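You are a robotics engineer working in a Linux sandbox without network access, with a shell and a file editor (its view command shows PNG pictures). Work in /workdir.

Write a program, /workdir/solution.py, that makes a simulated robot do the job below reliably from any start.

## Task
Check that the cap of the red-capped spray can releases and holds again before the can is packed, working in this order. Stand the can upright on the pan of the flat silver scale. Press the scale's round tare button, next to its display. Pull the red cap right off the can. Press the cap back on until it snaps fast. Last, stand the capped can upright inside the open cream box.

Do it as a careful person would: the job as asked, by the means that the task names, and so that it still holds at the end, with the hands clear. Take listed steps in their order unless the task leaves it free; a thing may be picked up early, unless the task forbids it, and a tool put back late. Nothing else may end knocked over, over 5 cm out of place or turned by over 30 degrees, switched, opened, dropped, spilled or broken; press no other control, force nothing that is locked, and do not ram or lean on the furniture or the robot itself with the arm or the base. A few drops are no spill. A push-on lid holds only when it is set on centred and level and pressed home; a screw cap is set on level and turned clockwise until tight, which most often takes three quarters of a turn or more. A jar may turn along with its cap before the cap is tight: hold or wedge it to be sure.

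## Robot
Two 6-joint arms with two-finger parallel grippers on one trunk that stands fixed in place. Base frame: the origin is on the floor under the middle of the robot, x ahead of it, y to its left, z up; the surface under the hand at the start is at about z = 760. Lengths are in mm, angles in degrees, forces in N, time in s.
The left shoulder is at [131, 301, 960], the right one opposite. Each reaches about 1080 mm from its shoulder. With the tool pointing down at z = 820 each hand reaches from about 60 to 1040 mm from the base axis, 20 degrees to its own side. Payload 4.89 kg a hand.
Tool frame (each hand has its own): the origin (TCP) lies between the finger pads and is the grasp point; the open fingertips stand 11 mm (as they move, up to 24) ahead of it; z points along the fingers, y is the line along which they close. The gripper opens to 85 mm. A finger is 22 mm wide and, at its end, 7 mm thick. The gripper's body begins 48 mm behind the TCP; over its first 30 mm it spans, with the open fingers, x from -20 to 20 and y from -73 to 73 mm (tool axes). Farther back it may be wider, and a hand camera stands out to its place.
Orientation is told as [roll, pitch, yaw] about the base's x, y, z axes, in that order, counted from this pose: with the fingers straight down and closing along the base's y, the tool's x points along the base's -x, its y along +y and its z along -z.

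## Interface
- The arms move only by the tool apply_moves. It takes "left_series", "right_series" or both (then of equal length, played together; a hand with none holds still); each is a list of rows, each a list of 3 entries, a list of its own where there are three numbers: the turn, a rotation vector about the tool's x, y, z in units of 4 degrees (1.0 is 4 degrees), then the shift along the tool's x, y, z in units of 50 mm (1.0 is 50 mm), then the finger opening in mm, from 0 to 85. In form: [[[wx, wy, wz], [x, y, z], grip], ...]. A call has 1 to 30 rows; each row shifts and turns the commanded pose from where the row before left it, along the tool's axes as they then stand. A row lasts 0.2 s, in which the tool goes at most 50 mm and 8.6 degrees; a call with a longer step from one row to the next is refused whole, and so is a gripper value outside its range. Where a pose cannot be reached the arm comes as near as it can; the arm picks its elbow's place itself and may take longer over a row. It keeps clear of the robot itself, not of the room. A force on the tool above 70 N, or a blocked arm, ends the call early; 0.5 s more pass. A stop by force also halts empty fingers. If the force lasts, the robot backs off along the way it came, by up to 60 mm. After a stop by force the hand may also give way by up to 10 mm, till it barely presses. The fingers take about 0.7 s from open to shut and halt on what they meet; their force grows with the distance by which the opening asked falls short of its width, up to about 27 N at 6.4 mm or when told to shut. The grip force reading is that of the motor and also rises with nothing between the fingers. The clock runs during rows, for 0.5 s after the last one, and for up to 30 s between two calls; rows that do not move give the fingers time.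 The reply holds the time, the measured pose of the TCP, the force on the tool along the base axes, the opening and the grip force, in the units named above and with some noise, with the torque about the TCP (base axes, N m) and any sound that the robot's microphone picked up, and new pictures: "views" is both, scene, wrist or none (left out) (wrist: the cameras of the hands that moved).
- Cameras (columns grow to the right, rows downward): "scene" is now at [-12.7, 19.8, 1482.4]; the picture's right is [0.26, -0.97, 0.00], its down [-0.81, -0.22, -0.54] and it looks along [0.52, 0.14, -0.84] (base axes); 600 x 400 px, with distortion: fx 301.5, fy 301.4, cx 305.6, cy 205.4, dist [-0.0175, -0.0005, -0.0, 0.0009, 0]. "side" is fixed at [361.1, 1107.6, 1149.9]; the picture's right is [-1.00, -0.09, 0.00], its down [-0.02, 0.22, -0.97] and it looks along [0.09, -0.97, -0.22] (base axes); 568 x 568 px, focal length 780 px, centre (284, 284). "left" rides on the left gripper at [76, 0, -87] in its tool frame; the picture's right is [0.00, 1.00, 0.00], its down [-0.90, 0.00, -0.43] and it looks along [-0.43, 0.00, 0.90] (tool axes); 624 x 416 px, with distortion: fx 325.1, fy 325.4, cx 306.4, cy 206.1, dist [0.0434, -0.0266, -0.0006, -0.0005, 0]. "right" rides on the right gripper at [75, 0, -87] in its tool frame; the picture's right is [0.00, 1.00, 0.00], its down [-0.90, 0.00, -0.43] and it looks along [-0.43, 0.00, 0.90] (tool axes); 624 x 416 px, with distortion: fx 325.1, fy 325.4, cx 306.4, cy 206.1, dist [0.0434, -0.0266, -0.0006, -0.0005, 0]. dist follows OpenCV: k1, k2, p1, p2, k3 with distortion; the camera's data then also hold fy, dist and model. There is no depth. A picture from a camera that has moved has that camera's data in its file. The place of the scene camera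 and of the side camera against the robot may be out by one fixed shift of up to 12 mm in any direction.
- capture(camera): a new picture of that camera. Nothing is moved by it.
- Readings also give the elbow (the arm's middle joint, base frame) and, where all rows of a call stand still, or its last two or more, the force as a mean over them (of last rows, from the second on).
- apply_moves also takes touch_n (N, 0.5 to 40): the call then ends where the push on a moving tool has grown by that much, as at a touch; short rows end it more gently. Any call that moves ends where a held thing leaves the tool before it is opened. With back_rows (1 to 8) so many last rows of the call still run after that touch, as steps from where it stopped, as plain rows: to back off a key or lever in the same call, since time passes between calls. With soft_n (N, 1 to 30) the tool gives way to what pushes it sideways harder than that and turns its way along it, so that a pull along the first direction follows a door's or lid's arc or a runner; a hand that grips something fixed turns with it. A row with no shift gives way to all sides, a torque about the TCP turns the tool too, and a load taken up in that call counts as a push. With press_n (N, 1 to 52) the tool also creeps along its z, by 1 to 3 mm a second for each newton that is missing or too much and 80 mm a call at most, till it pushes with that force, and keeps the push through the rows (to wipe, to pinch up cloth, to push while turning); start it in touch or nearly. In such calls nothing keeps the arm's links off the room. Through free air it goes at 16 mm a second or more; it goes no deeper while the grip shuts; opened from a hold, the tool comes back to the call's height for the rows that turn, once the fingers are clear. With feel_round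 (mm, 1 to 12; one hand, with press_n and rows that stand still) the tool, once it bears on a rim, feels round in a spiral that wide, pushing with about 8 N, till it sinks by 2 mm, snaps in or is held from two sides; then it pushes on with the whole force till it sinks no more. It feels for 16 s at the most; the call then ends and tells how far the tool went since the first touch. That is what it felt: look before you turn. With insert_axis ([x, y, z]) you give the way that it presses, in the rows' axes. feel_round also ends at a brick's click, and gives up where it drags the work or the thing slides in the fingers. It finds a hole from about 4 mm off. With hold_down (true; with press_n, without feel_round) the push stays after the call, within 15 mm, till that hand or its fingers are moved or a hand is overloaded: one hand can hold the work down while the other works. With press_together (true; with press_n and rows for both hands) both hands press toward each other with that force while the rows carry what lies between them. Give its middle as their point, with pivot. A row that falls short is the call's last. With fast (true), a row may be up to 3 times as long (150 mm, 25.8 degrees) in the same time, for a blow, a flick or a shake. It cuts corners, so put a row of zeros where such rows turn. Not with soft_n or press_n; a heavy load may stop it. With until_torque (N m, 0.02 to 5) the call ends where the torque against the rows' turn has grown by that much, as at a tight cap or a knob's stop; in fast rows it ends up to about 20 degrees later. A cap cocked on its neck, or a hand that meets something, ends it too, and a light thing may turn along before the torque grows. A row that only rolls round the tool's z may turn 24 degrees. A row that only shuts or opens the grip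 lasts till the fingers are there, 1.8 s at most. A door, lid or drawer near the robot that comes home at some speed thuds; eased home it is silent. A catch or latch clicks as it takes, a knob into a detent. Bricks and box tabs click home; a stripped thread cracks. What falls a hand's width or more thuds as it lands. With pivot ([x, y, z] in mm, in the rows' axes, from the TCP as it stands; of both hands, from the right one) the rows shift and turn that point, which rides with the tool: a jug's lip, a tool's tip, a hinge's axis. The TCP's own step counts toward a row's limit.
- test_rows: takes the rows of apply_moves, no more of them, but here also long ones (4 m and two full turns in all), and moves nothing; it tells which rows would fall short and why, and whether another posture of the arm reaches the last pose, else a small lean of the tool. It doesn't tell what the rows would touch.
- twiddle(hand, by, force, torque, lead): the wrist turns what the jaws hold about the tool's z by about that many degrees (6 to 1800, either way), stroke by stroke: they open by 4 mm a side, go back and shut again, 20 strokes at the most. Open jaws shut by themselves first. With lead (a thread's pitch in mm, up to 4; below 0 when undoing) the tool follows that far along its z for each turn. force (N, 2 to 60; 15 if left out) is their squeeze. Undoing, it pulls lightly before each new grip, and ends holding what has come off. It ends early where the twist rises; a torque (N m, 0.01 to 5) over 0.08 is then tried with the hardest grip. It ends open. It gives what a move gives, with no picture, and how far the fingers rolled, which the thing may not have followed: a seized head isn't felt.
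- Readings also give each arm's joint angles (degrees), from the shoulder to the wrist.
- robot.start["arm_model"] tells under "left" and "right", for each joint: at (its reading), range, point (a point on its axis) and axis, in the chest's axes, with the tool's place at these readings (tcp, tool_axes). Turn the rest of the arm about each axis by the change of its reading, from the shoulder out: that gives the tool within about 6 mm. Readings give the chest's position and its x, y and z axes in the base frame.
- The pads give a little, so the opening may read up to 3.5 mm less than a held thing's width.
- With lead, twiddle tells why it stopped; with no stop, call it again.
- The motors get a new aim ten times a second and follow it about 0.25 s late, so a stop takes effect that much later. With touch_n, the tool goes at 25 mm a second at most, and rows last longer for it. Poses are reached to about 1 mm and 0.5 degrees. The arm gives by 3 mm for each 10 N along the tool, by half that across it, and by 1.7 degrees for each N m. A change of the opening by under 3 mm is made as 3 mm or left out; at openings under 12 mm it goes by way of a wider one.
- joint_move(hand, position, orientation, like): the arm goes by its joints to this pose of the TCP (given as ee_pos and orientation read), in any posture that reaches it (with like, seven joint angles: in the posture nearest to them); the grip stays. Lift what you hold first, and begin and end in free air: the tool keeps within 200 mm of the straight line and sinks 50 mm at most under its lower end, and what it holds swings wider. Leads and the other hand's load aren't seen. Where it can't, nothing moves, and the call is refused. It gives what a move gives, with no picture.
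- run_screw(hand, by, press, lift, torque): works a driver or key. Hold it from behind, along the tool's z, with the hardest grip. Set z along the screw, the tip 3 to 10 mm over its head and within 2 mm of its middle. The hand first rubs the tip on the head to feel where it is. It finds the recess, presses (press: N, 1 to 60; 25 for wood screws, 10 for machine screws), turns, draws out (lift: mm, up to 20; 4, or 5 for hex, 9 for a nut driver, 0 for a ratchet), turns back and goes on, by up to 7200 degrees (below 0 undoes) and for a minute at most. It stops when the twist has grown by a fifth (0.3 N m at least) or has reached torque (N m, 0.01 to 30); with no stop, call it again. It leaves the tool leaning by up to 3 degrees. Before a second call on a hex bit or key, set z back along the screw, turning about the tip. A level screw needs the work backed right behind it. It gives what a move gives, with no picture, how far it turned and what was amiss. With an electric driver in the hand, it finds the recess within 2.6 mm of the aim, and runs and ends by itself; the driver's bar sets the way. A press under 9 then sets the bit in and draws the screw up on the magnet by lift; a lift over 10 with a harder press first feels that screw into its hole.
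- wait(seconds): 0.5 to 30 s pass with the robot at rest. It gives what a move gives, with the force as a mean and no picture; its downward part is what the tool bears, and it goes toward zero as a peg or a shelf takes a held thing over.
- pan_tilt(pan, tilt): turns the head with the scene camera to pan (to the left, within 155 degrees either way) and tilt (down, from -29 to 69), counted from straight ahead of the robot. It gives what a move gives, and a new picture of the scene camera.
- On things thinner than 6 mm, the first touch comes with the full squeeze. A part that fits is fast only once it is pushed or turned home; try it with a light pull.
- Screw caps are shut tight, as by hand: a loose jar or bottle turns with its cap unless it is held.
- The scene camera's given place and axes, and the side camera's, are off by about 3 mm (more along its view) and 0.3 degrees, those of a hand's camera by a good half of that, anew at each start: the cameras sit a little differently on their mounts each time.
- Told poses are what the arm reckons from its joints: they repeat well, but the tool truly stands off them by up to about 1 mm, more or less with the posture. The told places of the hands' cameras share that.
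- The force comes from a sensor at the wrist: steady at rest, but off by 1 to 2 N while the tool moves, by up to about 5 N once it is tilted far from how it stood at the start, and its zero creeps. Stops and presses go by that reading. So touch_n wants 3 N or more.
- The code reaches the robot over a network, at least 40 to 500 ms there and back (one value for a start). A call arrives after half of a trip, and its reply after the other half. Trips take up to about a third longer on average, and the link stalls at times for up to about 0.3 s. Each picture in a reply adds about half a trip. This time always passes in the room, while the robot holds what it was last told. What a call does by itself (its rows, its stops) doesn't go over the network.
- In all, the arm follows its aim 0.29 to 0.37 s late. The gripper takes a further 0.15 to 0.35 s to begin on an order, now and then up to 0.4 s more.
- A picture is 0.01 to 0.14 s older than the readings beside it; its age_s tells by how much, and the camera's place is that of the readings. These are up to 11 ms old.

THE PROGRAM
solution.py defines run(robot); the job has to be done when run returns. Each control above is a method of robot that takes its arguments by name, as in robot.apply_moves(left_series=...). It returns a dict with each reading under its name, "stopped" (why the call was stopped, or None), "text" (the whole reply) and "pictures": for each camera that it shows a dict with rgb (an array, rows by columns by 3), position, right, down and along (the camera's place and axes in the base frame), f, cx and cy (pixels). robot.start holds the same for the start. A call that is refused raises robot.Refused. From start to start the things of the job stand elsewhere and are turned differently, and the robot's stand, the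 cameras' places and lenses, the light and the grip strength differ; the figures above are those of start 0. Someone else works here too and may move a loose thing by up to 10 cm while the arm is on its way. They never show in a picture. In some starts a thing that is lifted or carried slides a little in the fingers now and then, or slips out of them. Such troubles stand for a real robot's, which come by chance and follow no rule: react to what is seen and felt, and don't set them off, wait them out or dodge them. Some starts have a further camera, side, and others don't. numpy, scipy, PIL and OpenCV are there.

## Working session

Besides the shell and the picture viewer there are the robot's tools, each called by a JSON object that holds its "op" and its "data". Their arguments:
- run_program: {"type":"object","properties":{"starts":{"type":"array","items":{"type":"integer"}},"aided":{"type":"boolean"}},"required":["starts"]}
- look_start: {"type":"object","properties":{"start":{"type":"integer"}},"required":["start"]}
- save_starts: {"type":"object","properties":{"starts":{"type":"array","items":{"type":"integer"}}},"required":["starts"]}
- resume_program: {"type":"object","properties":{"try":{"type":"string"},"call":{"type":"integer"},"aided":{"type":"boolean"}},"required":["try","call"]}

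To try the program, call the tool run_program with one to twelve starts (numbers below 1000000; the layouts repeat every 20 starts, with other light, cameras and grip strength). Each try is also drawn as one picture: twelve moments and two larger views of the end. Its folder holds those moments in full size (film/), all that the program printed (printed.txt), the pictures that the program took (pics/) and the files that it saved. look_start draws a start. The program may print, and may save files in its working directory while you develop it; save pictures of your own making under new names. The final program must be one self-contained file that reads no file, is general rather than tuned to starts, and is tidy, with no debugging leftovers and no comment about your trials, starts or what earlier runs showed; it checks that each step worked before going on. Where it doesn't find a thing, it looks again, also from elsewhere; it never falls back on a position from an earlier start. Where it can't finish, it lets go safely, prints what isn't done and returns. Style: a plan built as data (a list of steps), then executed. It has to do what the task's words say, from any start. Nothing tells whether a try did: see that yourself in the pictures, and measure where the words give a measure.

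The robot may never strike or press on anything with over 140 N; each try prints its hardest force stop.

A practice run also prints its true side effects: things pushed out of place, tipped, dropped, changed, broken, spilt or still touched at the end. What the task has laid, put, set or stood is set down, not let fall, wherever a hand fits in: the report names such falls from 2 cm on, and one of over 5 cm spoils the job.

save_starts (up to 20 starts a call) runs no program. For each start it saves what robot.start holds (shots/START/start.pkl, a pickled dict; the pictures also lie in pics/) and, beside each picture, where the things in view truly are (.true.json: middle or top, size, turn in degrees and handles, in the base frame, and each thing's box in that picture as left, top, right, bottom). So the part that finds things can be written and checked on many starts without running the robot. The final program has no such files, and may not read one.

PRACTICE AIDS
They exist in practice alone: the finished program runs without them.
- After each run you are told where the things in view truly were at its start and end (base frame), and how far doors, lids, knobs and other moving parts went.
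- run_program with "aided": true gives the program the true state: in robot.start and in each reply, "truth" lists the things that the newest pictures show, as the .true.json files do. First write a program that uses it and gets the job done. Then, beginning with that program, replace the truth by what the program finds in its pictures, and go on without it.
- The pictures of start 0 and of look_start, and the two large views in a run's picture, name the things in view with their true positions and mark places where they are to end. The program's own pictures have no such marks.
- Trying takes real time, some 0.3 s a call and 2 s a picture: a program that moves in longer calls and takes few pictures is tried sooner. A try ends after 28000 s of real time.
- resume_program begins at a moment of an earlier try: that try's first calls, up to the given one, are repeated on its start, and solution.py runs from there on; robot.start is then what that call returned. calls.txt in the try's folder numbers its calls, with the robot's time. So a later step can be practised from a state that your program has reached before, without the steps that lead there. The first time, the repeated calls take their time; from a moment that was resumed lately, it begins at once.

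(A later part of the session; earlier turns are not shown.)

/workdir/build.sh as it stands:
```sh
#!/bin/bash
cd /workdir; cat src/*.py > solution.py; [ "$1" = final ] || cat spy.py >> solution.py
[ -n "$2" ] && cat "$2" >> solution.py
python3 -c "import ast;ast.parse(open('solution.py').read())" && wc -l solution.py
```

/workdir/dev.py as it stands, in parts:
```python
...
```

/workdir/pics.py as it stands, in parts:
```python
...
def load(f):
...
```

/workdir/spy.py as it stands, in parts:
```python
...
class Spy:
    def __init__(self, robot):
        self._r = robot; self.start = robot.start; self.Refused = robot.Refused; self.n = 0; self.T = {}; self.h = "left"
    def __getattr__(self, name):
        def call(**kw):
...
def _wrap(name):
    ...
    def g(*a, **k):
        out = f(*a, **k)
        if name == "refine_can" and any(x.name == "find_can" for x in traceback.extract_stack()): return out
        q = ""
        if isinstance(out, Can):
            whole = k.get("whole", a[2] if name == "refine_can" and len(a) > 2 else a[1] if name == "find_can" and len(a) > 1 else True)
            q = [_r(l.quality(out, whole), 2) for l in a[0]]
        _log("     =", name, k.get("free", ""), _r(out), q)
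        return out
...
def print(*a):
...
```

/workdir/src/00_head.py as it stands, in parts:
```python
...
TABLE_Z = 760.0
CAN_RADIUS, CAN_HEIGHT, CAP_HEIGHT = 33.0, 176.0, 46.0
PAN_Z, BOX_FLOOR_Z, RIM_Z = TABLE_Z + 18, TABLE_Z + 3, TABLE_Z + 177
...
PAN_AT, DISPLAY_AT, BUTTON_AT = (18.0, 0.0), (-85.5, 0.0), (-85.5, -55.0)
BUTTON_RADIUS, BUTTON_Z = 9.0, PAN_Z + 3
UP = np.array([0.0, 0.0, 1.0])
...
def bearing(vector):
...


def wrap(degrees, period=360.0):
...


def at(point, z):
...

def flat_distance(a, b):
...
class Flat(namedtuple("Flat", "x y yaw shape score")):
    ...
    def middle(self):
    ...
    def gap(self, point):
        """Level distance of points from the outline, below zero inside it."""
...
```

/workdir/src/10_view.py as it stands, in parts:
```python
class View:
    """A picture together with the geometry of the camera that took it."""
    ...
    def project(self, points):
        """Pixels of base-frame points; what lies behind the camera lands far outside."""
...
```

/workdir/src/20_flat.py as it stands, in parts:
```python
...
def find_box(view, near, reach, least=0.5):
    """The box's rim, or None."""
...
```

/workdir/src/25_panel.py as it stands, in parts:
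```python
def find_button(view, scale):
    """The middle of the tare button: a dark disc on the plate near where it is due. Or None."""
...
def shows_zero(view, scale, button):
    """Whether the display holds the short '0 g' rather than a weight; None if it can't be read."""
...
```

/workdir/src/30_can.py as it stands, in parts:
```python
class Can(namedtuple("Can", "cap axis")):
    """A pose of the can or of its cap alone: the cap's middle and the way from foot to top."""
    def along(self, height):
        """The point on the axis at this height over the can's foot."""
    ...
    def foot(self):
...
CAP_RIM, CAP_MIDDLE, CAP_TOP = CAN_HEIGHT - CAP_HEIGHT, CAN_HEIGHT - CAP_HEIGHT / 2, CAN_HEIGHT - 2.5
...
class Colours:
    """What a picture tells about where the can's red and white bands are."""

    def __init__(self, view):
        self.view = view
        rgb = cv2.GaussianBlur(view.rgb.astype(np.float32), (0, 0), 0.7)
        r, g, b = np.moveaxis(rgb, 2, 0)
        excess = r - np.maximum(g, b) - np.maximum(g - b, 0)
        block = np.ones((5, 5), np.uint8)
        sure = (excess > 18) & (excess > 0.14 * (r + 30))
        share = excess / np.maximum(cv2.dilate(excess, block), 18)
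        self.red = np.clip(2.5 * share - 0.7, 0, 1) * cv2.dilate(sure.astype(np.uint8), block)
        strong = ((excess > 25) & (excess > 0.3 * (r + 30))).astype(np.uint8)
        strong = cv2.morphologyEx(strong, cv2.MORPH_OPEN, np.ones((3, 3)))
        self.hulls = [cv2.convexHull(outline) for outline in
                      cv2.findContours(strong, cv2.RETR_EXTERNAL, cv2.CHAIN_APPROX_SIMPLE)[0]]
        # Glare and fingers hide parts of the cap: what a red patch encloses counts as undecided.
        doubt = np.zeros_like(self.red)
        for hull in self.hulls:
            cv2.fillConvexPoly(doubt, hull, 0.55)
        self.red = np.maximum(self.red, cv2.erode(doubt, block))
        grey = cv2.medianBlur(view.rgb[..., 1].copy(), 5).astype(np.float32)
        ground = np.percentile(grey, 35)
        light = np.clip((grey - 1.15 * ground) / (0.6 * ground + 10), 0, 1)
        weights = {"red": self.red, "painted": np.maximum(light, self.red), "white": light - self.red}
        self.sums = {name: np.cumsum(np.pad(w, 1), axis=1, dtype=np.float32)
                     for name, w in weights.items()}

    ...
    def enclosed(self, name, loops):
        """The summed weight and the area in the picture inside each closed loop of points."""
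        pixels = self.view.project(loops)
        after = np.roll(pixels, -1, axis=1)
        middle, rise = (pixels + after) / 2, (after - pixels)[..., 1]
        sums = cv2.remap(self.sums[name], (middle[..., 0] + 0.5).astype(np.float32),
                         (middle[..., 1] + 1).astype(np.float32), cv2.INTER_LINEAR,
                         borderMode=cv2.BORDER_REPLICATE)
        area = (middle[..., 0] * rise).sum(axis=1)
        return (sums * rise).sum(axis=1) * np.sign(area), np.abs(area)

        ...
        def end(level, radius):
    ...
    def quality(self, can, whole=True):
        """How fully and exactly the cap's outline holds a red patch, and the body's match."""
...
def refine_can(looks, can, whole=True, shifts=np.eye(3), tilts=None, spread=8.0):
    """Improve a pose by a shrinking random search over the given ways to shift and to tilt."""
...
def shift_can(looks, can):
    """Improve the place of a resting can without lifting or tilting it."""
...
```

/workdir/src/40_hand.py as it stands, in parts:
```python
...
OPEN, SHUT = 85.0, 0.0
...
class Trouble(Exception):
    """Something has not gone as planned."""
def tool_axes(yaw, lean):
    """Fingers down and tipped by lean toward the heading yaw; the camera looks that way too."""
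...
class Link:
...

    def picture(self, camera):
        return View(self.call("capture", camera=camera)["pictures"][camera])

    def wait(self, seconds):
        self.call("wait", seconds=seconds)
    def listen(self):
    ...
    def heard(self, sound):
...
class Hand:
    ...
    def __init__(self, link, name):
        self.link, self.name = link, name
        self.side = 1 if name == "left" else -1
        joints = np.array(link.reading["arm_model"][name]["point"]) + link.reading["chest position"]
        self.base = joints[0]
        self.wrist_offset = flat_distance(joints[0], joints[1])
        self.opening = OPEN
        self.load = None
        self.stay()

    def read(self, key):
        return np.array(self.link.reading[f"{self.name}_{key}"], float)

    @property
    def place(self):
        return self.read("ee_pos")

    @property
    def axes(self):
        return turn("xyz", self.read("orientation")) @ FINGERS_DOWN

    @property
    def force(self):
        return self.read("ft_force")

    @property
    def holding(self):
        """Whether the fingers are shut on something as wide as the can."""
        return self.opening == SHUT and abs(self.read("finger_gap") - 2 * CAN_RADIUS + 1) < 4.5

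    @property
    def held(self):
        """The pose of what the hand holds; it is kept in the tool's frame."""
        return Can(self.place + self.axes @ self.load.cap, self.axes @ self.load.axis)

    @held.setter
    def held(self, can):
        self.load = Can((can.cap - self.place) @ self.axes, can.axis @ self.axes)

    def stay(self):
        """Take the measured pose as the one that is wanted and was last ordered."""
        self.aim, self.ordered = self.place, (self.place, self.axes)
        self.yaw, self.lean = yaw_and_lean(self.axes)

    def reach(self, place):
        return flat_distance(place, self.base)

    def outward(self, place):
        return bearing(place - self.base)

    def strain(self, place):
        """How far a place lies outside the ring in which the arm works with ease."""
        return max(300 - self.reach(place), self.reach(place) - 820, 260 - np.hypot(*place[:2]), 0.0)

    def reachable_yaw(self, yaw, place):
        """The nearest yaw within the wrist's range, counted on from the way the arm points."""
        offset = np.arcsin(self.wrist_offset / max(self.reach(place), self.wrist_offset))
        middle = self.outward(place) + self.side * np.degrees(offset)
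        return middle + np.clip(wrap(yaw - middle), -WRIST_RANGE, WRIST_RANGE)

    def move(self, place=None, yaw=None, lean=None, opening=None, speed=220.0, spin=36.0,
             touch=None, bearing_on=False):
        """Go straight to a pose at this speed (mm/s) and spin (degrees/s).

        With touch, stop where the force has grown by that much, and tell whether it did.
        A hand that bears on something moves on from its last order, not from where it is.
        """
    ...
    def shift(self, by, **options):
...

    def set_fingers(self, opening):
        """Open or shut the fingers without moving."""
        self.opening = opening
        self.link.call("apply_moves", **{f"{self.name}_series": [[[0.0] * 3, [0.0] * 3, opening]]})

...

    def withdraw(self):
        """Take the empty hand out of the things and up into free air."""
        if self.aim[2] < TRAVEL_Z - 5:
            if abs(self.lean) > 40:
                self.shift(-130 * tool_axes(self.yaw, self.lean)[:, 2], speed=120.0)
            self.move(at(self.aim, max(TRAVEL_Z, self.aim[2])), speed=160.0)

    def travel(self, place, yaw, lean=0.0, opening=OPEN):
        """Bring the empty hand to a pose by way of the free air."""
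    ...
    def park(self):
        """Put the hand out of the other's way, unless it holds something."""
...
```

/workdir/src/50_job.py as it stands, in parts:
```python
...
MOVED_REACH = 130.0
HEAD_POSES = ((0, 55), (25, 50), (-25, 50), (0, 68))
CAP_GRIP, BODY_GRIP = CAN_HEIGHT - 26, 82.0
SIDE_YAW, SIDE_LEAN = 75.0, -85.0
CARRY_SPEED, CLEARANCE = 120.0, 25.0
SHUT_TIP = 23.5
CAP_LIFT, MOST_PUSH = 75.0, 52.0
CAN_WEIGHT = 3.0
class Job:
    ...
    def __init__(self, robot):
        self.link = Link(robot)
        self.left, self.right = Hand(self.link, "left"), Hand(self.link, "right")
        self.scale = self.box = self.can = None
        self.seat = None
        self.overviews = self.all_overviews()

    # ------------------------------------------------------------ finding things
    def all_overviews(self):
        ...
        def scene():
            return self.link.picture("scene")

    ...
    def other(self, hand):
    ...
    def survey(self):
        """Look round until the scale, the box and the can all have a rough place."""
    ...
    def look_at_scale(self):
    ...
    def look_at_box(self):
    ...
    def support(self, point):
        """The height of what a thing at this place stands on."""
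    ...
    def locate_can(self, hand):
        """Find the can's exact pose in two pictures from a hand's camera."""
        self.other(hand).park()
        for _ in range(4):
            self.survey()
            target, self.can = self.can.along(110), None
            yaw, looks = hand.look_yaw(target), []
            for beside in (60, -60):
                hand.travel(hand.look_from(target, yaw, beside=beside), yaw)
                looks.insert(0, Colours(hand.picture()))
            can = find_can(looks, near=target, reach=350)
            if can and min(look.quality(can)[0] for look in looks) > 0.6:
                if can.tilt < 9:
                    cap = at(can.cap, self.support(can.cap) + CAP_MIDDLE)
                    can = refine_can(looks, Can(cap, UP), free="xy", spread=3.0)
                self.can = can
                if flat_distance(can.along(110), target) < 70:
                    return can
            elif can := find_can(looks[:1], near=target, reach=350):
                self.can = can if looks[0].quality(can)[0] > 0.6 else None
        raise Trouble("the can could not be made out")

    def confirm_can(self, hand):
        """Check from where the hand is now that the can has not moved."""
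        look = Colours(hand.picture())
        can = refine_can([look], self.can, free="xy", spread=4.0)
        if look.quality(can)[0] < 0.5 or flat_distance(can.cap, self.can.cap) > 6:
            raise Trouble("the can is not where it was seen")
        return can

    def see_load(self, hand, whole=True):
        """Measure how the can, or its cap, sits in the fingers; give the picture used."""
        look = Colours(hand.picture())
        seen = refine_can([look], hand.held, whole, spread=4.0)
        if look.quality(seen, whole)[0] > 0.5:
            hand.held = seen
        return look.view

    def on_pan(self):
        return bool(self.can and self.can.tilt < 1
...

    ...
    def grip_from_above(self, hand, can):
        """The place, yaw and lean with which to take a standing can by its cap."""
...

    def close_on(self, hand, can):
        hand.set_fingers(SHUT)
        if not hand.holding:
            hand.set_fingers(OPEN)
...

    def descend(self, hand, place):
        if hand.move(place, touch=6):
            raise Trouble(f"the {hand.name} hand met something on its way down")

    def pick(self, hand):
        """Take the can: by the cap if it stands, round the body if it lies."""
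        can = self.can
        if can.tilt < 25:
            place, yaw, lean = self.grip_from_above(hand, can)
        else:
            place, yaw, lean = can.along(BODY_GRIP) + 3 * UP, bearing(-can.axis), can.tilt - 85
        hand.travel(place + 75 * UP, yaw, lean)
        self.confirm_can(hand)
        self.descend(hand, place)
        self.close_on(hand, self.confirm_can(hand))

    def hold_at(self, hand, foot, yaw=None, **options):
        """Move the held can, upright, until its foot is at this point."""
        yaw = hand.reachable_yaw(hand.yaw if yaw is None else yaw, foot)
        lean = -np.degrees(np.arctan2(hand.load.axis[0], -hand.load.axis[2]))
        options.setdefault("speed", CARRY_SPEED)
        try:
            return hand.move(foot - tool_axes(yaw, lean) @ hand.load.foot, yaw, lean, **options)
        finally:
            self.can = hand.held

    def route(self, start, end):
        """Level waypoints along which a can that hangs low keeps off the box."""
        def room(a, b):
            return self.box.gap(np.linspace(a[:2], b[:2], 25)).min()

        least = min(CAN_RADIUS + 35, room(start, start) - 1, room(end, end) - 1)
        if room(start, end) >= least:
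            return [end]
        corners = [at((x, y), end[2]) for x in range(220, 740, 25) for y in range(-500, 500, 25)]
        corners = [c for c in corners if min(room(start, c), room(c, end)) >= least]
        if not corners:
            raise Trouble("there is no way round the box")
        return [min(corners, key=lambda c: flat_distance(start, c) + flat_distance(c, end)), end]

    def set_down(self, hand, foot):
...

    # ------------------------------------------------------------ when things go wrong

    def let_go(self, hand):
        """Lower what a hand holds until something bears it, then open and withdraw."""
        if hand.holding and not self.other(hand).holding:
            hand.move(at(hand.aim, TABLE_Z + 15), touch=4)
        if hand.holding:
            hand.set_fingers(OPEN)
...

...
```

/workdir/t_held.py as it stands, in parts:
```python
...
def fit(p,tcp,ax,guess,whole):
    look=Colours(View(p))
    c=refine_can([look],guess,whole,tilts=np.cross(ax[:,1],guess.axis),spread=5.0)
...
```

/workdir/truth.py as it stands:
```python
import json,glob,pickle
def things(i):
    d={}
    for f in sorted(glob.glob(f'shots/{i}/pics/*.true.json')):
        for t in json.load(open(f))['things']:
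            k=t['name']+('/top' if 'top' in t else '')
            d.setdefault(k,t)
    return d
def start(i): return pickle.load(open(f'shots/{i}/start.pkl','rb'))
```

View /workdir/v/m.png

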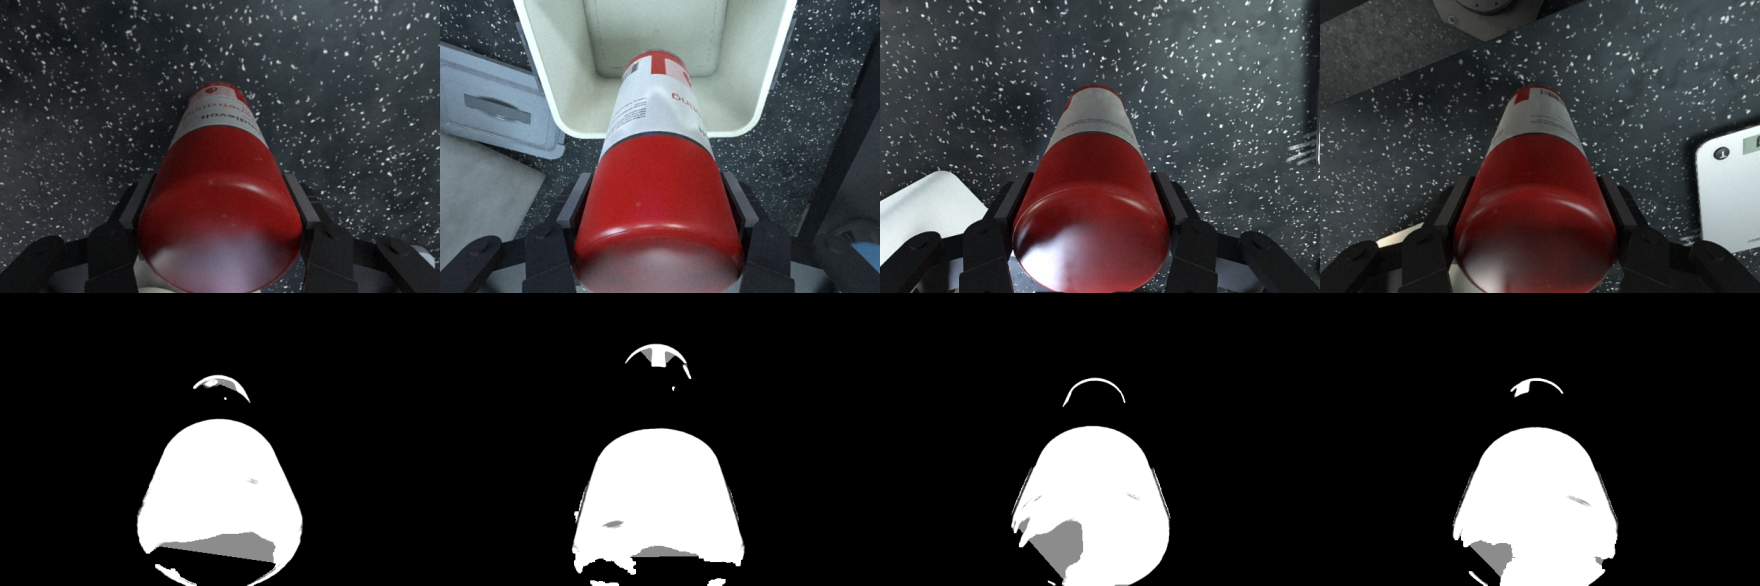

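```bash
cd /workdir && python3 - <<'E'
s=open('src/30_can.py').read()
s=s.replace('''    def __init__(self, view):
        self.view = view
''','''    def __init__(self, view, last_row=np.inf):
        self.view, self.last_row = view, last_row
''').replace("        pixels = self.view.project(loops)\n","        pixels = np.minimum(self.view.project(loops), (np.inf, self.last_row))\n")
open('src/30_can.py','w').write(s)
s=open('t_held.py').read()
s=s.replace("look=Colours(View(p))","v=View(p); look=Colours(v,v.project(tcp)[1])")
open('t_held.py','w').write(s)
E
python3 t_held.py
```

```text
0 l lift       d   5.1   2.0  -1.2  tilt   0.8  q 0.94 0.67
0 l carry      d   5.1   1.0  -2.7  tilt   1.1  q 0.97 0.50
0 r shut       d   2.3   2.2  -3.1  tilt   3.2  q 0.98 0.00
0 r off        d   2.1   2.2  -4.5  tilt   4.2  q 0.98 0.00
0 r lift       d   0.8   1.8  -1.7  tilt   0.2  q 0.98 0.78
0 r over box   d   0.0   2.0  -1.7  tilt   0.6  q 0.97 0.88
2 l lift       d  -3.0   0.3   5.6  tilt   0.3  q 0.87 0.80
2 l carry      d  -0.7  -0.4   1.8  tilt   0.7  q 0.93 0.71
2 r shut       d   4.7   1.1  -5.2  tilt   4.4  q 0.98 0.00
2 r off        d   4.3   1.0  -6.2  tilt   3.4  q 0.97 0.00
2 r lift       d   3.4   1.6  -5.4  tilt   1.2  q 0.95 0.81
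2 r over box   d   3.5  -0.1  -4.8  tilt   1.1  q 0.96 0.85
3 l lift       d   1.3   1.9   0.4  tilt   0.7  q 0.93 0.79
3 l carry      d   1.9   2.2  -0.8  tilt   0.5  q 0.96 0.73
3 r shut       d   2.2  -0.8  -4.2  tilt   3.7  q 0.98 0.00
3 r off        d   2.4  -0.3  -5.0  tilt   1.7  q 0.98 0.00
3 r lift       d   2.0  -0.7  -2.8  tilt   0.9  q 0.97 0.80
3 r over box   d   1.8  -1.4  -2.5  tilt   1.1  q 0.94 0.84
4 l lift       d  -0.7  -0.4   1.0  tilt   0.5  q 0.94 0.77
4 l carry      d   0.0  -0.2  -1.0  tilt   0.6  q 0.96 0.66
4 r shut       d   4.0  -2.4  -8.7  tilt   2.9  q 0.98 0.00
4 r off        d   3.4  -2.6  -9.5  tilt   4.0  q 0.98 0.00
4 r lift       d   2.7  -2.3  -7.6  tilt   0.9  q 0.97 0.84
4 r over box   d   2.4  -1.5  -9.2  tilt   1.2  q 0.96 0.85
7 16 lt0       d  -1.1   0.5  -1.3  tilt   1.2  q 0.97 0.73
7 18 lt0       d  -0.2   0.5  -2.8  tilt   0.8  q 0.96 0.52
7 58 lt0       d   0.9  -0.3  -6.7  tilt   1.4  q 0.98 0.00
7 62 lt0       d   0.2   0.5  -6.2  tilt   1.5  q 0.99 0.00
7 92 lt12      d  -0.5   0.4  -5.3  tilt -15.4  q 0.96 0.00
7 141 lt4      d   1.2   0.4  -7.4  tilt   0.1  q 0.98 0.00
7 144 lt1      d   0.2   0.8  -7.1  tilt   1.0  q 0.99 0.00
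1 16 lt0       d   0.3   0.9  -1.8  tilt   0.3  q 0.96 0.67
1 18 lt1       d   1.2   2.3  -1.2  tilt   1.2  q 0.98 0.46
1 54 lt0       d   4.7  -1.0  -2.5  tilt   2.3  q 0.97 0.00
1 59 lt0       d   4.3  -0.9  -2.7  tilt   0.1  q 0.97 0.00
1 99 lt1       d   2.2   0.6   3.0  tilt   0.1  q 0.83 0.72
1 102 lt1      d   2.2   1.7   3.8  tilt   0.6  q 0.78 0.78
```

```bash
cd /workdir && python3 - <<'E'
s=open('src/40_hand.py').read()
a=s.index('    @property\n    def held(self)'); b=s.index('    def stay(self)')
s=s[:a]+'''    @property
    def held(self):
        """The pose of what the hand holds."""
        return Can(self.place + self.axes @ self.load.cap, self.axes @ self.load.axis)

    @property
    def weight(self):
        """How much harder the hand is pulled down than before it took hold."""
        return float(self.idle_force[2] - self.force[2])

    def in_fingers(self, can):
        """A pose in the tool's frame, centred between the fingers."""
        cap, axis = (np.array([can.cap - self.place, can.axis]) @ self.axes) * (1, 0, 1)
        return Can(cap, axis / np.linalg.norm(axis))

    def take(self, can, whole=True):
        """Shut the fingers on the can, or on its cap alone, and note how it looks there."""
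        self.idle_force = self.force
        self.set_fingers(SHUT)
        if not self.holding:
            self.set_fingers(OPEN)
            raise Trouble(f"the {self.name} hand closed on nothing")
        self.whole = whole
        self.load = self.taken = self.in_fingers(can)
        self.first_sight = self.sight_of_load(self.picture())

    def sight_of_load(self, view):
        look, guess = Colours(view, view.project(self.place)[1]), self.held
        seen = refine_can([look], guess, self.whole, tilts=np.cross(self.axes[:, 1], guess.axis),
                          spread=5.0)
        return self.in_fingers(seen) if look.quality(seen, self.whole)[0] > 0.6 else None

    def check_load(self):
        """Look whether the load has slid or tipped in the fingers; give the picture."""
        view = self.picture()
        if not self.holding:
            raise Trouble(f"the {self.name} hand lost what it held")
        if sight := self.sight_of_load(view):
            first = self.first_sight or self.taken
            slid, tipped = sight.cap - first.cap, sight.axis - first.axis
            axis = self.taken.axis + tipped * (np.linalg.norm(tipped) > (0.03 if self.whole else 0.07))
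            self.load = Can(self.taken.cap + slid * (np.linalg.norm(slid) > 2.5),
                            axis / np.linalg.norm(axis))
        return view

'''+s[b:]
s=s.replace("        self.load = None\n","        self.load = self.taken = self.first_sight = self.idle_force = self.whole = None\n")
a=s.index('    def set_fingers('); b=s.index('    def withdraw(self)')
s=s[:a]+'''    def rest(self, rows=1, **options):
        still = [[[0.0] * 3, [0.0] * 3, self.opening]] * rows
        return self.link.call("apply_moves", **{f"{self.name}_series": still}, **options)

    def set_fingers(self, opening):
        self.opening = opening
        self.rest()

    def picture(self):
        """A picture from the hand at rest; the readings that come with it are steady too."""
        return View(self.rest(2, views="wrist")["pictures"][self.name])

'''+s[b:]
s=s.replace('''    def picture(self, camera):
        return View(self.call("capture", camera=camera)["pictures"][camera])

''','')
open('src/40_hand.py','w').write(s)

s=open('src/50_job.py').read()
s=s.replace('return self.link.picture("scene")','return View(self.link.call("capture", camera="scene")["pictures"]["scene"])')
s=s.replace('can = refine_can(looks, Can(cap, UP), free="xy", spread=3.0)','can = shift_can(looks, Can(cap, UP))')
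s=s.replace('refine_can([look], self.can, free="xy", spread=4.0)','shift_can([look], self.can)')
a=s.index('    def see_load('); b=s.index('    def on_pan(')
s=s[:a]+s[b:]
a=s.index('    def close_on('); b=s.index('    # ------------------------------------------------------------ when things')
s=s[:a]+'''    def descend(self, hand, place):
        if hand.move(place, touch=6):
            raise Trouble(f"the {hand.name} hand met something on its way down")

    def pick(self, hand):
        """Take the can, by the cap if it stands and round the body if it lies, and lift it."""
        can = self.can
        if can.tilt < 25:
            place, yaw, lean = self.grip_from_above(hand, can)
        else:
            place, yaw, lean = can.along(BODY_GRIP) + 3 * UP, bearing(-can.axis), can.tilt - 85
        hand.travel(place + 75 * UP, yaw, lean)
        self.confirm_can(hand)
        self.descend(hand, place)
        hand.take(self.confirm_can(hand))
        hand.shift((CLEARANCE + PAN_Z - max(self.support(place), TABLE_Z)) * UP, speed=60.0)
        self.check_grip(hand)
        if hand.weight < CAN_WEIGHT / 2:
            self.cap_is_loose = can.tilt < 25 and np.linalg.norm(hand.load.cap - hand.taken.cap) < 8
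            self.let_go(hand)
            raise Trouble("the can's weight did not come with the hand")

    def check_grip(self, hand):
        """Look at the held can; put it down again if it hangs by the very tips of the fingers."""
        view = hand.check_load()
        self.can = hand.held
        if (hand.place - self.can.foot) @ self.can.axis > CAN_HEIGHT - LEAST_HOLD:
            self.let_go(hand)
            raise Trouble("the can has slid in the fingers")
        return view

    def hold_at(self, hand, point, yaw=None, height=0.0, **options):
        """Move the load, upright, until the point at this height over the can's foot is there."""
        yaw = hand.reachable_yaw(hand.yaw if yaw is None else yaw, point)
        lean = -np.degrees(np.arctan2(hand.load.axis[0], -hand.load.axis[2]))
        place = point - tool_axes(yaw, lean) @ hand.load.along(height)
        try:
            return hand.move(place, yaw, lean, **{"speed": CARRY_SPEED, **options})
        finally:
            self.can = hand.held if hand.whole else self.can

    def route(self, start, end):
        """Level waypoints along which a can that hangs low keeps off the box."""
        def room(a, b):
            return self.box.gap(np.linspace(a[:2], b[:2], 25)).min()

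        least = min(CAN_RADIUS + 35, room(start, start) - 1, room(end, end) - 1)
        if room(start, end) >= least:
            return [end]
        corners = [at((x, y), end[2]) for x in range(220, 740, 25) for y in range(-500, 500, 25)]
        corners = [c for c in corners if min(room(start, c), room(c, end)) >= least]
        if not corners:
            raise Trouble("there is no way round the box")
        return [min(corners, key=lambda c: flat_distance(start, c) + flat_distance(c, end)), end]

    def set_down(self, hand, foot):
        """Lower the held can until it bears on what is at this point, and let go."""
        touched = (self.hold_at(hand, foot + 12 * UP, touch=5)
                   or self.hold_at(hand, foot - 15 * UP, touch=4, speed=8.0))
        if touched:
            hand.check_load()
        if not touched or hand.held.foot[2] > foot[2] + 12:
            self.hold_at(hand, at(foot, hand.held.foot[2] + CLEARANCE))
            raise Trouble("the can did not come to rest where it should")
        hand.set_fingers(OPEN)
        hand.withdraw()

    # ------------------------------------------------------------ handling the cap

    def hold_body(self):
        """Take the can on the pan round its body, from the side, with the left hand."""
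        hand = self.left
        self.locate_can(hand)
        if not self.on_pan():
            self.stand_on_pan()
        place = self.can.along(BODY_GRIP)
        hand.travel(place - 130 * tool_axes(SIDE_YAW, SIDE_LEAN)[:, 2], SIDE_YAW, SIDE_LEAN)
        self.confirm_can(hand)
        hand.move(place, speed=80.0)
        hand.take(self.can)

    def hold_cap(self):
        """Take the cap of the held can with the right hand, free of sideways strain."""
        hand = self.right
        self.can = self.left.held
        place, yaw, lean = self.grip_from_above(hand, self.can)
        if np.linalg.norm(hand.aim - place) > 20:
            hand.travel(place + 75 * UP, yaw, lean)
            self.confirm_can(hand)
        self.descend(hand, place)
        hand.rest(2)
        hand.take(self.can, whole=False)
        for _ in range(3):
            strain = (hand.force - hand.idle_force) * (1, 1, 0)
            if np.linalg.norm(strain) > 2.5:
                hand.shift(0.2 * strain, bearing_on=True)

    def settle_cap(self):
        """Lower the held cap onto the can, giving way to the dome until it sits in the middle."""
        hand, seat = self.right, self.seat
        self.hold_at(hand, seat + 25 * UP, height=CAP_MIDDLE, speed=60.0)
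        hand.check_load()
        self.hold_at(hand, seat + 14 * UP, height=CAP_MIDDLE, speed=60.0)
        self.hold_at(hand, seat - 12 * UP, height=CAP_MIDDLE, speed=6.0, touch=3)
        for _ in range(14):
            push = hand.force - hand.idle_force
            if push[2] > 3 and np.linalg.norm(push[:2]) < 0.25 * push[2] + 0.5:
                break
            hand.shift(at(0.4 * push, -1.5 * (push[2] < 5)), bearing_on=True)

    def cap_bears_can(self):
        """Try the cap with a light pull: raise the can by it a little, with the left hand open."""
        hand = self.right
        self.hold_cap()
        self.left.set_fingers(OPEN)
        hand.shift(10 * UP, speed=25.0)
        hand.rest(3)
        bears = hand.weight > CAN_WEIGHT / 2
        hand.shift(-25 * UP, speed=8.0, touch=4)
        return bears

    # ------------------------------------------------------------ the steps

    def stand_on_pan(self):
        hand = self.left
        if not hand.holding:
            self.survey()
            self.look_at_scale()
            self.locate_can(hand)
            self.pick(hand)
        spot = self.scale.point(PAN_AT)
        over = spot + CLEARANCE * UP
        if self.can.tilt > 45:
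            hand.move(at(hand.aim, over[2] + 110), speed=CARRY_SPEED)
            hand.move(at(spot, over[2] + 110), SIDE_YAW, speed=CARRY_SPEED)
            self.hold_at(hand, over)
        else:
            yaw = self.scale.yaw if hand.lean > -45 else SIDE_YAW
            if self.can.foot[2] < over[2] - 6:
                self.hold_at(hand, at(self.can.foot, over[2]))
            for point in self.route(self.can.foot, over):
                self.hold_at(hand, point, yaw)
        self.check_grip(hand)
        self.set_down(hand, spot)
        self.locate_can(hand)
        if not self.on_pan():
            raise Trouble("the can does not stand on the pan")

    def press_tare(self):
        hand = self.left
        if not self.on_pan():
            self.stand_on_pan()
        above = at(self.scale.point(BUTTON_AT), BUTTON_Z + 70)
        hand.travel(above, self.scale.yaw, opening=SHUT)
        button = find_button(hand.picture(), self.scale)
        if button is None:
            self.look_at_scale()
            raise Trouble("the tare button is not where it is due")
        clicks = 0
        for force in (6, 12, 24, 40):
            self.link.listen()
            hand.move(button + (SHUT_TIP + 7) * UP, speed=80.0)
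            hand.move(button + (SHUT_TIP - 6 - force / 3) * UP, speed=4.0, touch=force)
            hand.move(above, self.scale.yaw, 0.0, speed=80.0)
            clicks += self.link.heard("click")
            self.link.wait(3.0)
            zero = shows_zero(hand.picture(), self.scale, button)
            if zero or clicks > (zero is False):
                return
        raise Trouble("the scale did not take the tare")

    def pull_cap(self):
        hand = self.right
        if not self.left.holding:
            self.let_go(hand)
            self.hold_body()
        if not hand.holding:
            self.hold_cap()
        self.seat, seated = hand.held.cap, hand.place
        self.link.listen()
        for _ in range(12):
            hand.shift(3.5 * UP, bearing_on=True)
            if self.link.heard("pop") or hand.place[2] > seated[2] + 12:
                break
        if hand.weight > 5:
            hand.move(hand.place, bearing_on=True)
            hand.set_fingers(OPEN)
            raise Trouble("the cap slid in the fingers and stayed on")
        self.cap_is_loose = True
        hand.move(seated + CAP_LIFT * UP, speed=60.0)
        if Colours(self.left.picture()).quality(Can(self.seat, UP), whole=False)[0] > 0.4:
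            raise Trouble("the cap is still on the can")

    def press_cap(self):
        hand = self.right
        if not (hand.holding and self.left.holding):
            self.pull_cap()
        self.link.listen()
        self.settle_cap()
        for _ in range(24):
            if self.link.heard("snap") or -hand.weight > MOST_PUSH - 5:
                break
            hand.shift(-3 * UP, bearing_on=True)
        hand.move(hand.place, bearing_on=True)
        hand.set_fingers(OPEN)
        if not self.link.heard("snap"):
            raise Trouble("the cap did not snap on")
        self.cap_is_loose = not self.cap_bears_can()
        self.left.withdraw()
        self.let_go(hand)
        if self.cap_is_loose:
            raise Trouble("the cap does not hold")

    def pack(self):
        hand = self.right
        if self.cap_is_loose:
            self.press_cap()
        if not hand.holding:
            self.survey()
            self.look_at_box()
            if self.locate_can(hand).tilt > 1:
                self.stand_on_pan()
                self.locate_can(hand)
            self.pick(hand)
        over = RIM_Z + CLEARANCE + 5
        if self.box.gap(self.can.foot) > 0 and self.can.foot[2] < RIM_Z:
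            way = np.linspace(self.can.foot, self.box.middle, 60)
            beside = way[max(np.argmax(self.box.gap(way) < CAN_RADIUS + 70) - 1, 0)]
            self.hold_at(hand, at(beside, PAN_Z + CLEARANCE))
            self.check_grip(hand)
        self.hold_at(hand, at(self.can.foot, over))
        for _ in range(4):
            yaw = hand.yaw + wrap(self.box.yaw + 90 - hand.yaw, 180)
            self.hold_at(hand, at(self.box.middle, over), yaw)
            was = self.box
            self.box = find_box(hand.check_load(), was.middle, MOVED_REACH, 0.25) or was
            if flat_distance(self.box.middle, was.middle) < 15:
                break
        self.set_down(hand, at(self.box.middle, BOX_FLOOR_Z))
        can = self.locate_can(hand)
        self.look_at_box()
        if can.tilt > 1 or self.box.gap(can.foot) > -CAN_RADIUS:
            raise Trouble("the can does not stand in the box")
        hand.park()

'''+s[b:]
s=s.replace("        self.seat = None\n","        self.seat = None\n        self.cap_is_loose = False\n")
s=s.replace("CAP_GRIP, BODY_GRIP = CAN_HEIGHT - 26, 82.0","CAP_GRIP, BODY_GRIP, LEAST_HOLD = CAN_HEIGHT - 26, 82.0, 10.0")
s=s.replace('''        if hand.holding and not self.other(hand).holding:
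            hand.move(at(hand.aim, TABLE_Z + 15), touch=4)
''','''        if hand.holding and not self.other(hand).holding:
            hand.move(at(hand.aim, TABLE_Z + 20), touch=4, speed=15.0)
''')
open('src/50_job.py','w').write(s)
s=open('spy.py').read()
s=s.replace('k.get("free", "")','"xy" if "shifts" in k else ""')
s=s.replace('''self._r = robot; self.start = robot.start;''','''self._r = robot; self.start = dict(robot.start); self.start.setdefault("arm_model", {h: {"point": [[60, 420 * k, 0], [60, 282 * k, 0]]} for h, k in (("left", 1), ("right", -1))});''')
open('spy.py','w').write(s)
E
./build.sh dev; python3 - <<'E'
from truth import *
import numpy as np
print(np.array(start(0)['arm_model']['left']['point']))
E
```

```text
1236 solution.py
[[ 60.  420.    0. ]
 [130.5 301.4   0. ]
 [130.5 301.4   0. ]
 [ 80.4 424.  424.5]
 [416.5 623.7 395.3]
 [481.3 514.6 395.3]
 [567.2 565.6 295.2]]
```

{"op": "run_program", "data": {"starts": [1,5,7,8], "aided": true}}

```text
start 1: the program ran to its end; ended at 355 s after 171 calls; force stops 0; side effects: none; picture: runs/006_start1/film.png
truly, at the start (base frame, mm): penetrating oil can middle [305.0, -101.0, 841.0], turned 124.0 degrees; kitchen scale pan top [518.0, 320.0, 778.0], turned -90.0 degrees; kitchen scale tare button middle [414.0, 265.0, 779.0], slid to -0.0 (shut 0.0, open 2.0); A-marked box top [552.0, -168.0, 763.0], turned 6.0 degrees; A-marked box front latch middle [412.0, -184.0, 911.0], turned to 165.0 degrees (shut 0.0, open 165.0); grey latch tongue middle [403.0, -185.0, 904.0], turned to 0.0 degrees (shut 0.0, open 20.0); A-marked box rear latch middle [692.0, -152.0, 911.0], turned to 165.0 degrees (shut 0.0, open 165.0); grey latch tongue middle [701.0, -151.0,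 904.0], turned to 0.0 degrees (shut 0.0, open 20.0); A-marked box middle [552.0, -168.0, 848.0], turned 6.0 degrees; lid middle [305.0, -101.0, 913.0], turned 124.0 degrees; kitchen scale middle [500.0, 320.0, 769.0], turned -90.0 degrees; loading pin middle [840.0, 320.0, 855.0], turned -70.0 degrees
truly, at the end (base frame, mm): penetrating oil can middle [555.0, -171.0, 844.0], turned -130.0 degrees; kitchen scale pan top [518.0, 320.0, 778.0], turned -90.0 degrees; kitchen scale tare button middle [414.0, 265.0, 779.0], slid to -0.0 (shut 0.0, open 2.0); A-marked box front latch middle [412.0, -184.0, 911.0], turned to 165.0 degrees (shut 0.0, open 165.0); grey latch tongue middle [403.0, -185.0, 904.0], turned to 0.0 degrees (shut 0.0, open 20.0); kitchen scale middle [500.0, 320.0, 769.0], turned -90.0 degrees
truly, parts that move: kitchen scale tare button slides from 0 (shut) to 2 (open) mm: -0 at the start, -0 to 1.2 on the way, -0 at the end; A-marked box front latch turns from 0 (shut) to 165 (open) degrees: 165 at the start, 165 to 165 on the way, 165 at the end; grey latch tongue turns from 0 (shut) to 20 (open) degrees: 0 at the start, 0 to 0 on the way, 0 at the end; A-marked box rear latch turns from 0 (shut) to 165 (open) degrees: 165 at the start, 165 to 165 on the way, 165 at the end; grey latch tongue turns from 0 (shut) to 20 (open) degrees: 0 at the start, 0 to 0 on the way, 0 at the end; grey latch tongue turns from 0 (shut) to 20 (open) degrees: 0 at the start, 0 to 0 on the way, 0 at the end; grey strap end turns from 0 (shut) to 33 (open) degrees: -0 at the start, -0 to -0 on the way, -0 at the end; A-marked box lid handle slides from 0 (shut) to 22 (open) mm: -0 at the start, -0 to -0 on the way, -0 at the end
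press the cap back on: the cap does not hold
Done: the capped can stands in the box.

start 5: the program ran to its end; ended at 222 s after 113 calls; force stops 0; side effects: lubricant tipped; picture: runs/006_start5/film.png
truly, at the start (base frame, mm): penetrating oil can middle [538.0, 94.0, 841.0], turned -7.0 degrees; kitchen scale pan top [568.0, 270.0, 778.0], turned -90.0 degrees; kitchen scale tare button middle [464.0, 215.0, 779.0], slid to -0.0 (shut 0.0, open 2.0); A-marked box top [520.0, -194.0, 763.0], turned 69.0 degrees; A-marked box rear latch middle [571.0, -63.0, 911.0], turned to 165.0 degrees (shut 0.0, open 165.0); grey latch tongue middle [575.0, -54.0, 904.0], turned to 0.0 degrees (shut 0.0, open 20.0); A-marked box front latch middle [469.0, -325.0, 911.0], turned to 165.0 degrees (shut 0.0, open 165.0); A-marked box middle [520.0, -194.0, 848.0], turned 69.0 degrees; grey latch tongue middle [465.0, -334.0, 904.0], turned to 0.0 degrees (shut 0.0, open 20.0); lid middle [538.0, 94.0, 913.0], turned -7.0 degrees; kitchen scale middle [550.0, 270.0, 769.0], turned -90.0 degrees; loading pin middle [890.0, 270.0, 855.0], turned -70.0 degrees
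truly, at the end (base frame, mm): penetrating oil can middle [549.0, 269.0, 811.0], turned 89.0 degrees; kitchen scale pan top [568.0, 270.0, 778.0], turned -90.0 degrees; kitchen scale tare button middle [464.0, 215.0, 779.0], slid to -0.0 (shut 0.0, open 2.0); lid middle [477.0, 270.0, 811.0], turned 89.0 degrees; kitchen scale middle [550.0, 270.0, 769.0], turned -90.0 degrees; grey latch tongue middle [465.0, -334.0, 904.0], turned to 0.0 degrees (shut 0.0, open 20.0); A-marked box front latch middle [469.0, -325.0, 911.0], turned to 165.0 degrees (shut 0.0, open 165.0); grey latch tongue middle [575.0, -54.0, 904.0], turned to 0.0 degrees (shut 0.0, open 20.0); A-marked box rear latch middle [571.0, -63.0, 911.0], turned to 165.0 degrees (shut 0.0, open 165.0); loading pin middle [890.0, 270.0, 855.0], turned -70.0 degrees
truly, parts that move: kitchen scale tare button slides from 0 (shut) to 2 (open) mm: -0 at the start, -0 to -0 on the way, -0 at the end; A-marked box rear latch turns from 0 (shut) to 165 (open) degrees: 165 at the start, 165 to 165 on the way, 165 at the end; grey latch tongue turns from 0 (shut) to 20 (open) degrees: 0 at the start, 0 to 0 on the way, 0 at the end; A-marked box front latch turns from 0 (shut) to 165 (open) degrees: 165 at the start, 165 to 165 on the way, 165 at the end; grey latch tongue turns from 0 (shut) to 20 (open) degrees: 0 at the start, 0 to 0 on the way, 0 at the end; grey latch tongue turns from 0 (shut) to 20 (open) degrees: 0 at the start, 0 to 0 on the way, 0 at the end
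stand the can on the scale's pan: the can did not come to rest where it should
stand the can on the scale's pan: the can does not stand on the pan
stand the can on the scale's pan: the can is not where it was seen
stand the can on the scale's pan: the can is not where it was seen
stand the can on the scale's pan: the can is not where it was seen
stand the can on the scale's pan: the can is not where it was seen
stand the can on the scale's pan: the can is not where it was seen
stand the can on the scale's pan: the can is not where it was seen
Not done: stand the can on the scale's pan; press the tare button; pull the cap off; press the cap back on; stand the can in the box

start 7: the program ran to its end; ended at 246 s after 114 calls; force stops 0; side effects: none; picture: runs/006_start7/film.png
truly, at the start (base frame, mm): penetrating oil can middle [429.0, -51.0, 841.0], turned -145.0 degrees; kitchen scale pan top [518.0, 270.0, 778.0], turned -90.0 degrees; kitchen scale tare button middle [414.0, 215.0, 779.0], slid to -0.0 (shut 0.0, open 2.0); A-marked box top [523.0, -299.0, 763.0], turned 83.0 degrees; A-marked box rear latch middle [540.0, -160.0, 911.0], turned to 165.0 degrees (shut 0.0, open 165.0); grey latch tongue middle [542.0, -150.0, 904.0], turned to 0.0 degrees (shut 0.0, open 20.0); A-marked box middle [523.0, -299.0, 848.0], turned 83.0 degrees; lid middle [429.0, -51.0, 913.0], turned -145.0 degrees; grey latch tongue middle [504.0, -448.0, 904.0], turned to 0.0 degrees (shut 0.0, open 20.0); kitchen scale middle [500.0, 270.0, 769.0], turned -90.0 degrees; loading pin middle [840.0, 270.0, 855.0], turned -70.0 degrees
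truly, at the end (base frame, mm): penetrating oil can middle [524.0, -298.0, 844.0], turned -155.0 degrees; kitchen scale pan top [518.0, 270.0, 778.0], turned -90.0 degrees; kitchen scale tare button middle [414.0, 215.0, 779.0], slid to -0.0 (shut 0.0, open 2.0); A-marked box top [523.0, -299.0, 763.0], turned 83.0 degrees; A-marked box front latch middle [506.0, -439.0, 911.0], turned to 165.0 degrees (shut 0.0, open 165.0); grey latch tongue middle [504.0, -448.0, 904.0], turned to 0.0 degrees (shut 0.0, open 20.0); lid middle [524.0, -298.0, 916.0], turned -155.0 degrees; A-marked box middle [523.0, -299.0, 848.0], turned 83.0 degrees
truly, parts that move: kitchen scale tare button slides from 0 (shut) to 2 (open) mm: -0 at the start, -0 to 1.5 on the way, -0 at the end; A-marked box rear latch turns from 0 (shut) to 165 (open) degrees: 165 at the start, 165 to 165 on the way, 165 at the end; grey latch tongue turns from 0 (shut) to 20 (open) degrees: 0 at the start, 0 to 0 on the way, 0 at the end; grey latch tongue turns from 0 (shut) to 20 (open) degrees: 0 at the start, 0 to 0 on the way, 0 at the end; grey latch tongue turns from 0 (shut) to 20 (open) degrees: 0 at the start, 0 to 0 on the way, 0 at the end; A-marked box front latch turns from 0 (shut) to 165 (open) degrees: 165 at the start, 165 to 165 on the way, 165 at the end; grey strap end turns from 0 (shut) to 33 (open) degrees: -0 at the start, -0 to -0 on the way, -0 at the end; A-marked box lid handle slides from 0 (shut) to 22 (open) mm: -0 at the start, -0 to -0 on the way, -0 at the end
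Done: the capped can stands in the box.

start 8: the program ran to its end; ended at 242 s after 114 calls; force stops 0; side effects: none; picture: runs/006_start8/film.png
truly, at the start (base frame, mm): penetrating oil can middle [296.0, 56.0, 841.0], turned 12.0 degrees; kitchen scale pan top [518.0, 220.0, 778.0], turned -90.0 degrees; kitchen scale tare button middle [414.0, 165.0, 779.0], slid to -0.0 (shut 0.0, open 2.0); A-marked box top [596.0, -349.0, 763.0], turned 99.0 degrees; A-marked box rear latch middle [574.0, -210.0, 911.0], turned to 165.0 degrees (shut 0.0, open 165.0); grey latch tongue middle [572.0, -201.0, 904.0], turned to 0.0 degrees (shut 0.0, open 20.0); kitchen scale middle [500.0, 220.0, 769.0], turned -90.0 degrees; lid middle [296.0, 56.0, 913.0], turned 12.0 degrees; A-marked box middle [596.0, -349.0, 848.0], turned 99.0 degrees; loading pin middle [840.0, 220.0, 855.0], turned -70.0 degrees; A-marked box front latch middle [618.0, -488.0, 911.0], turned to 165.0 degrees (shut 0.0, open 165.0); grey latch tongue middle [620.0, -497.0, 904.0], turned to 0.0 degrees (shut 0.0, open 20.0)
truly, at the end (base frame, mm): penetrating oil can middle [612.0, -345.0, 844.0], turned 21.0 degrees; kitchen scale pan top [518.0, 220.0, 778.0], turned -90.0 degrees; kitchen scale tare button middle [414.0, 165.0, 779.0], slid to -0.0 (shut 0.0, open 2.0); A-marked box front latch middle [618.0, -488.0, 911.0], turned to 165.0 degrees (shut 0.0, open 165.0); grey latch tongue middle [620.0, -497.0, 904.0], turned to 0.0 degrees (shut 0.0, open 20.0); lid middle [612.0, -345.0, 916.0], turned 21.0 degrees; A-marked box middle [596.0, -349.0, 848.0], turned 99.0 degrees; A-marked box rear latch middle [574.0, -210.0, 911.0], turned to 165.0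 degrees (shut 0.0, open 165.0)
truly, parts that move: kitchen scale tare button slides from 0 (shut) to 2 (open) mm: -0 at the start, -0 to 1.6 on the way, -0 at the end; A-marked box rear latch turns from 0 (shut) to 165 (open) degrees: 165 at the start, 165 to 165 on the way, 165 at the end; grey latch tongue turns from 0 (shut) to 20 (open) degrees: 0 at the start, 0 to 0 on the way, 0 at the end; A-marked box front latch turns from 0 (shut) to 165 (open) degrees: 165 at the start, 165 to 165 on the way, 165 at the end; grey latch tongue turns from 0 (shut) to 20 (open) degrees: 0 at the start, 0 to 0 on the way, 0 at the end; grey latch tongue turns from 0 (shut) to 20 (open) degrees: 0 at the start, 0 to 0 on the way, 0 at the end; grey strap end turns from 0 (shut) to 33 (open) degrees: -0 at the start, -0 to -0 on the way, -0 at the end; A-marked box lid handle slides from 0 (shut) to 22 (open) mm: -0 at the start, -0 to -0 on the way, -0 at the end
Done: the capped can stands in the box.
```

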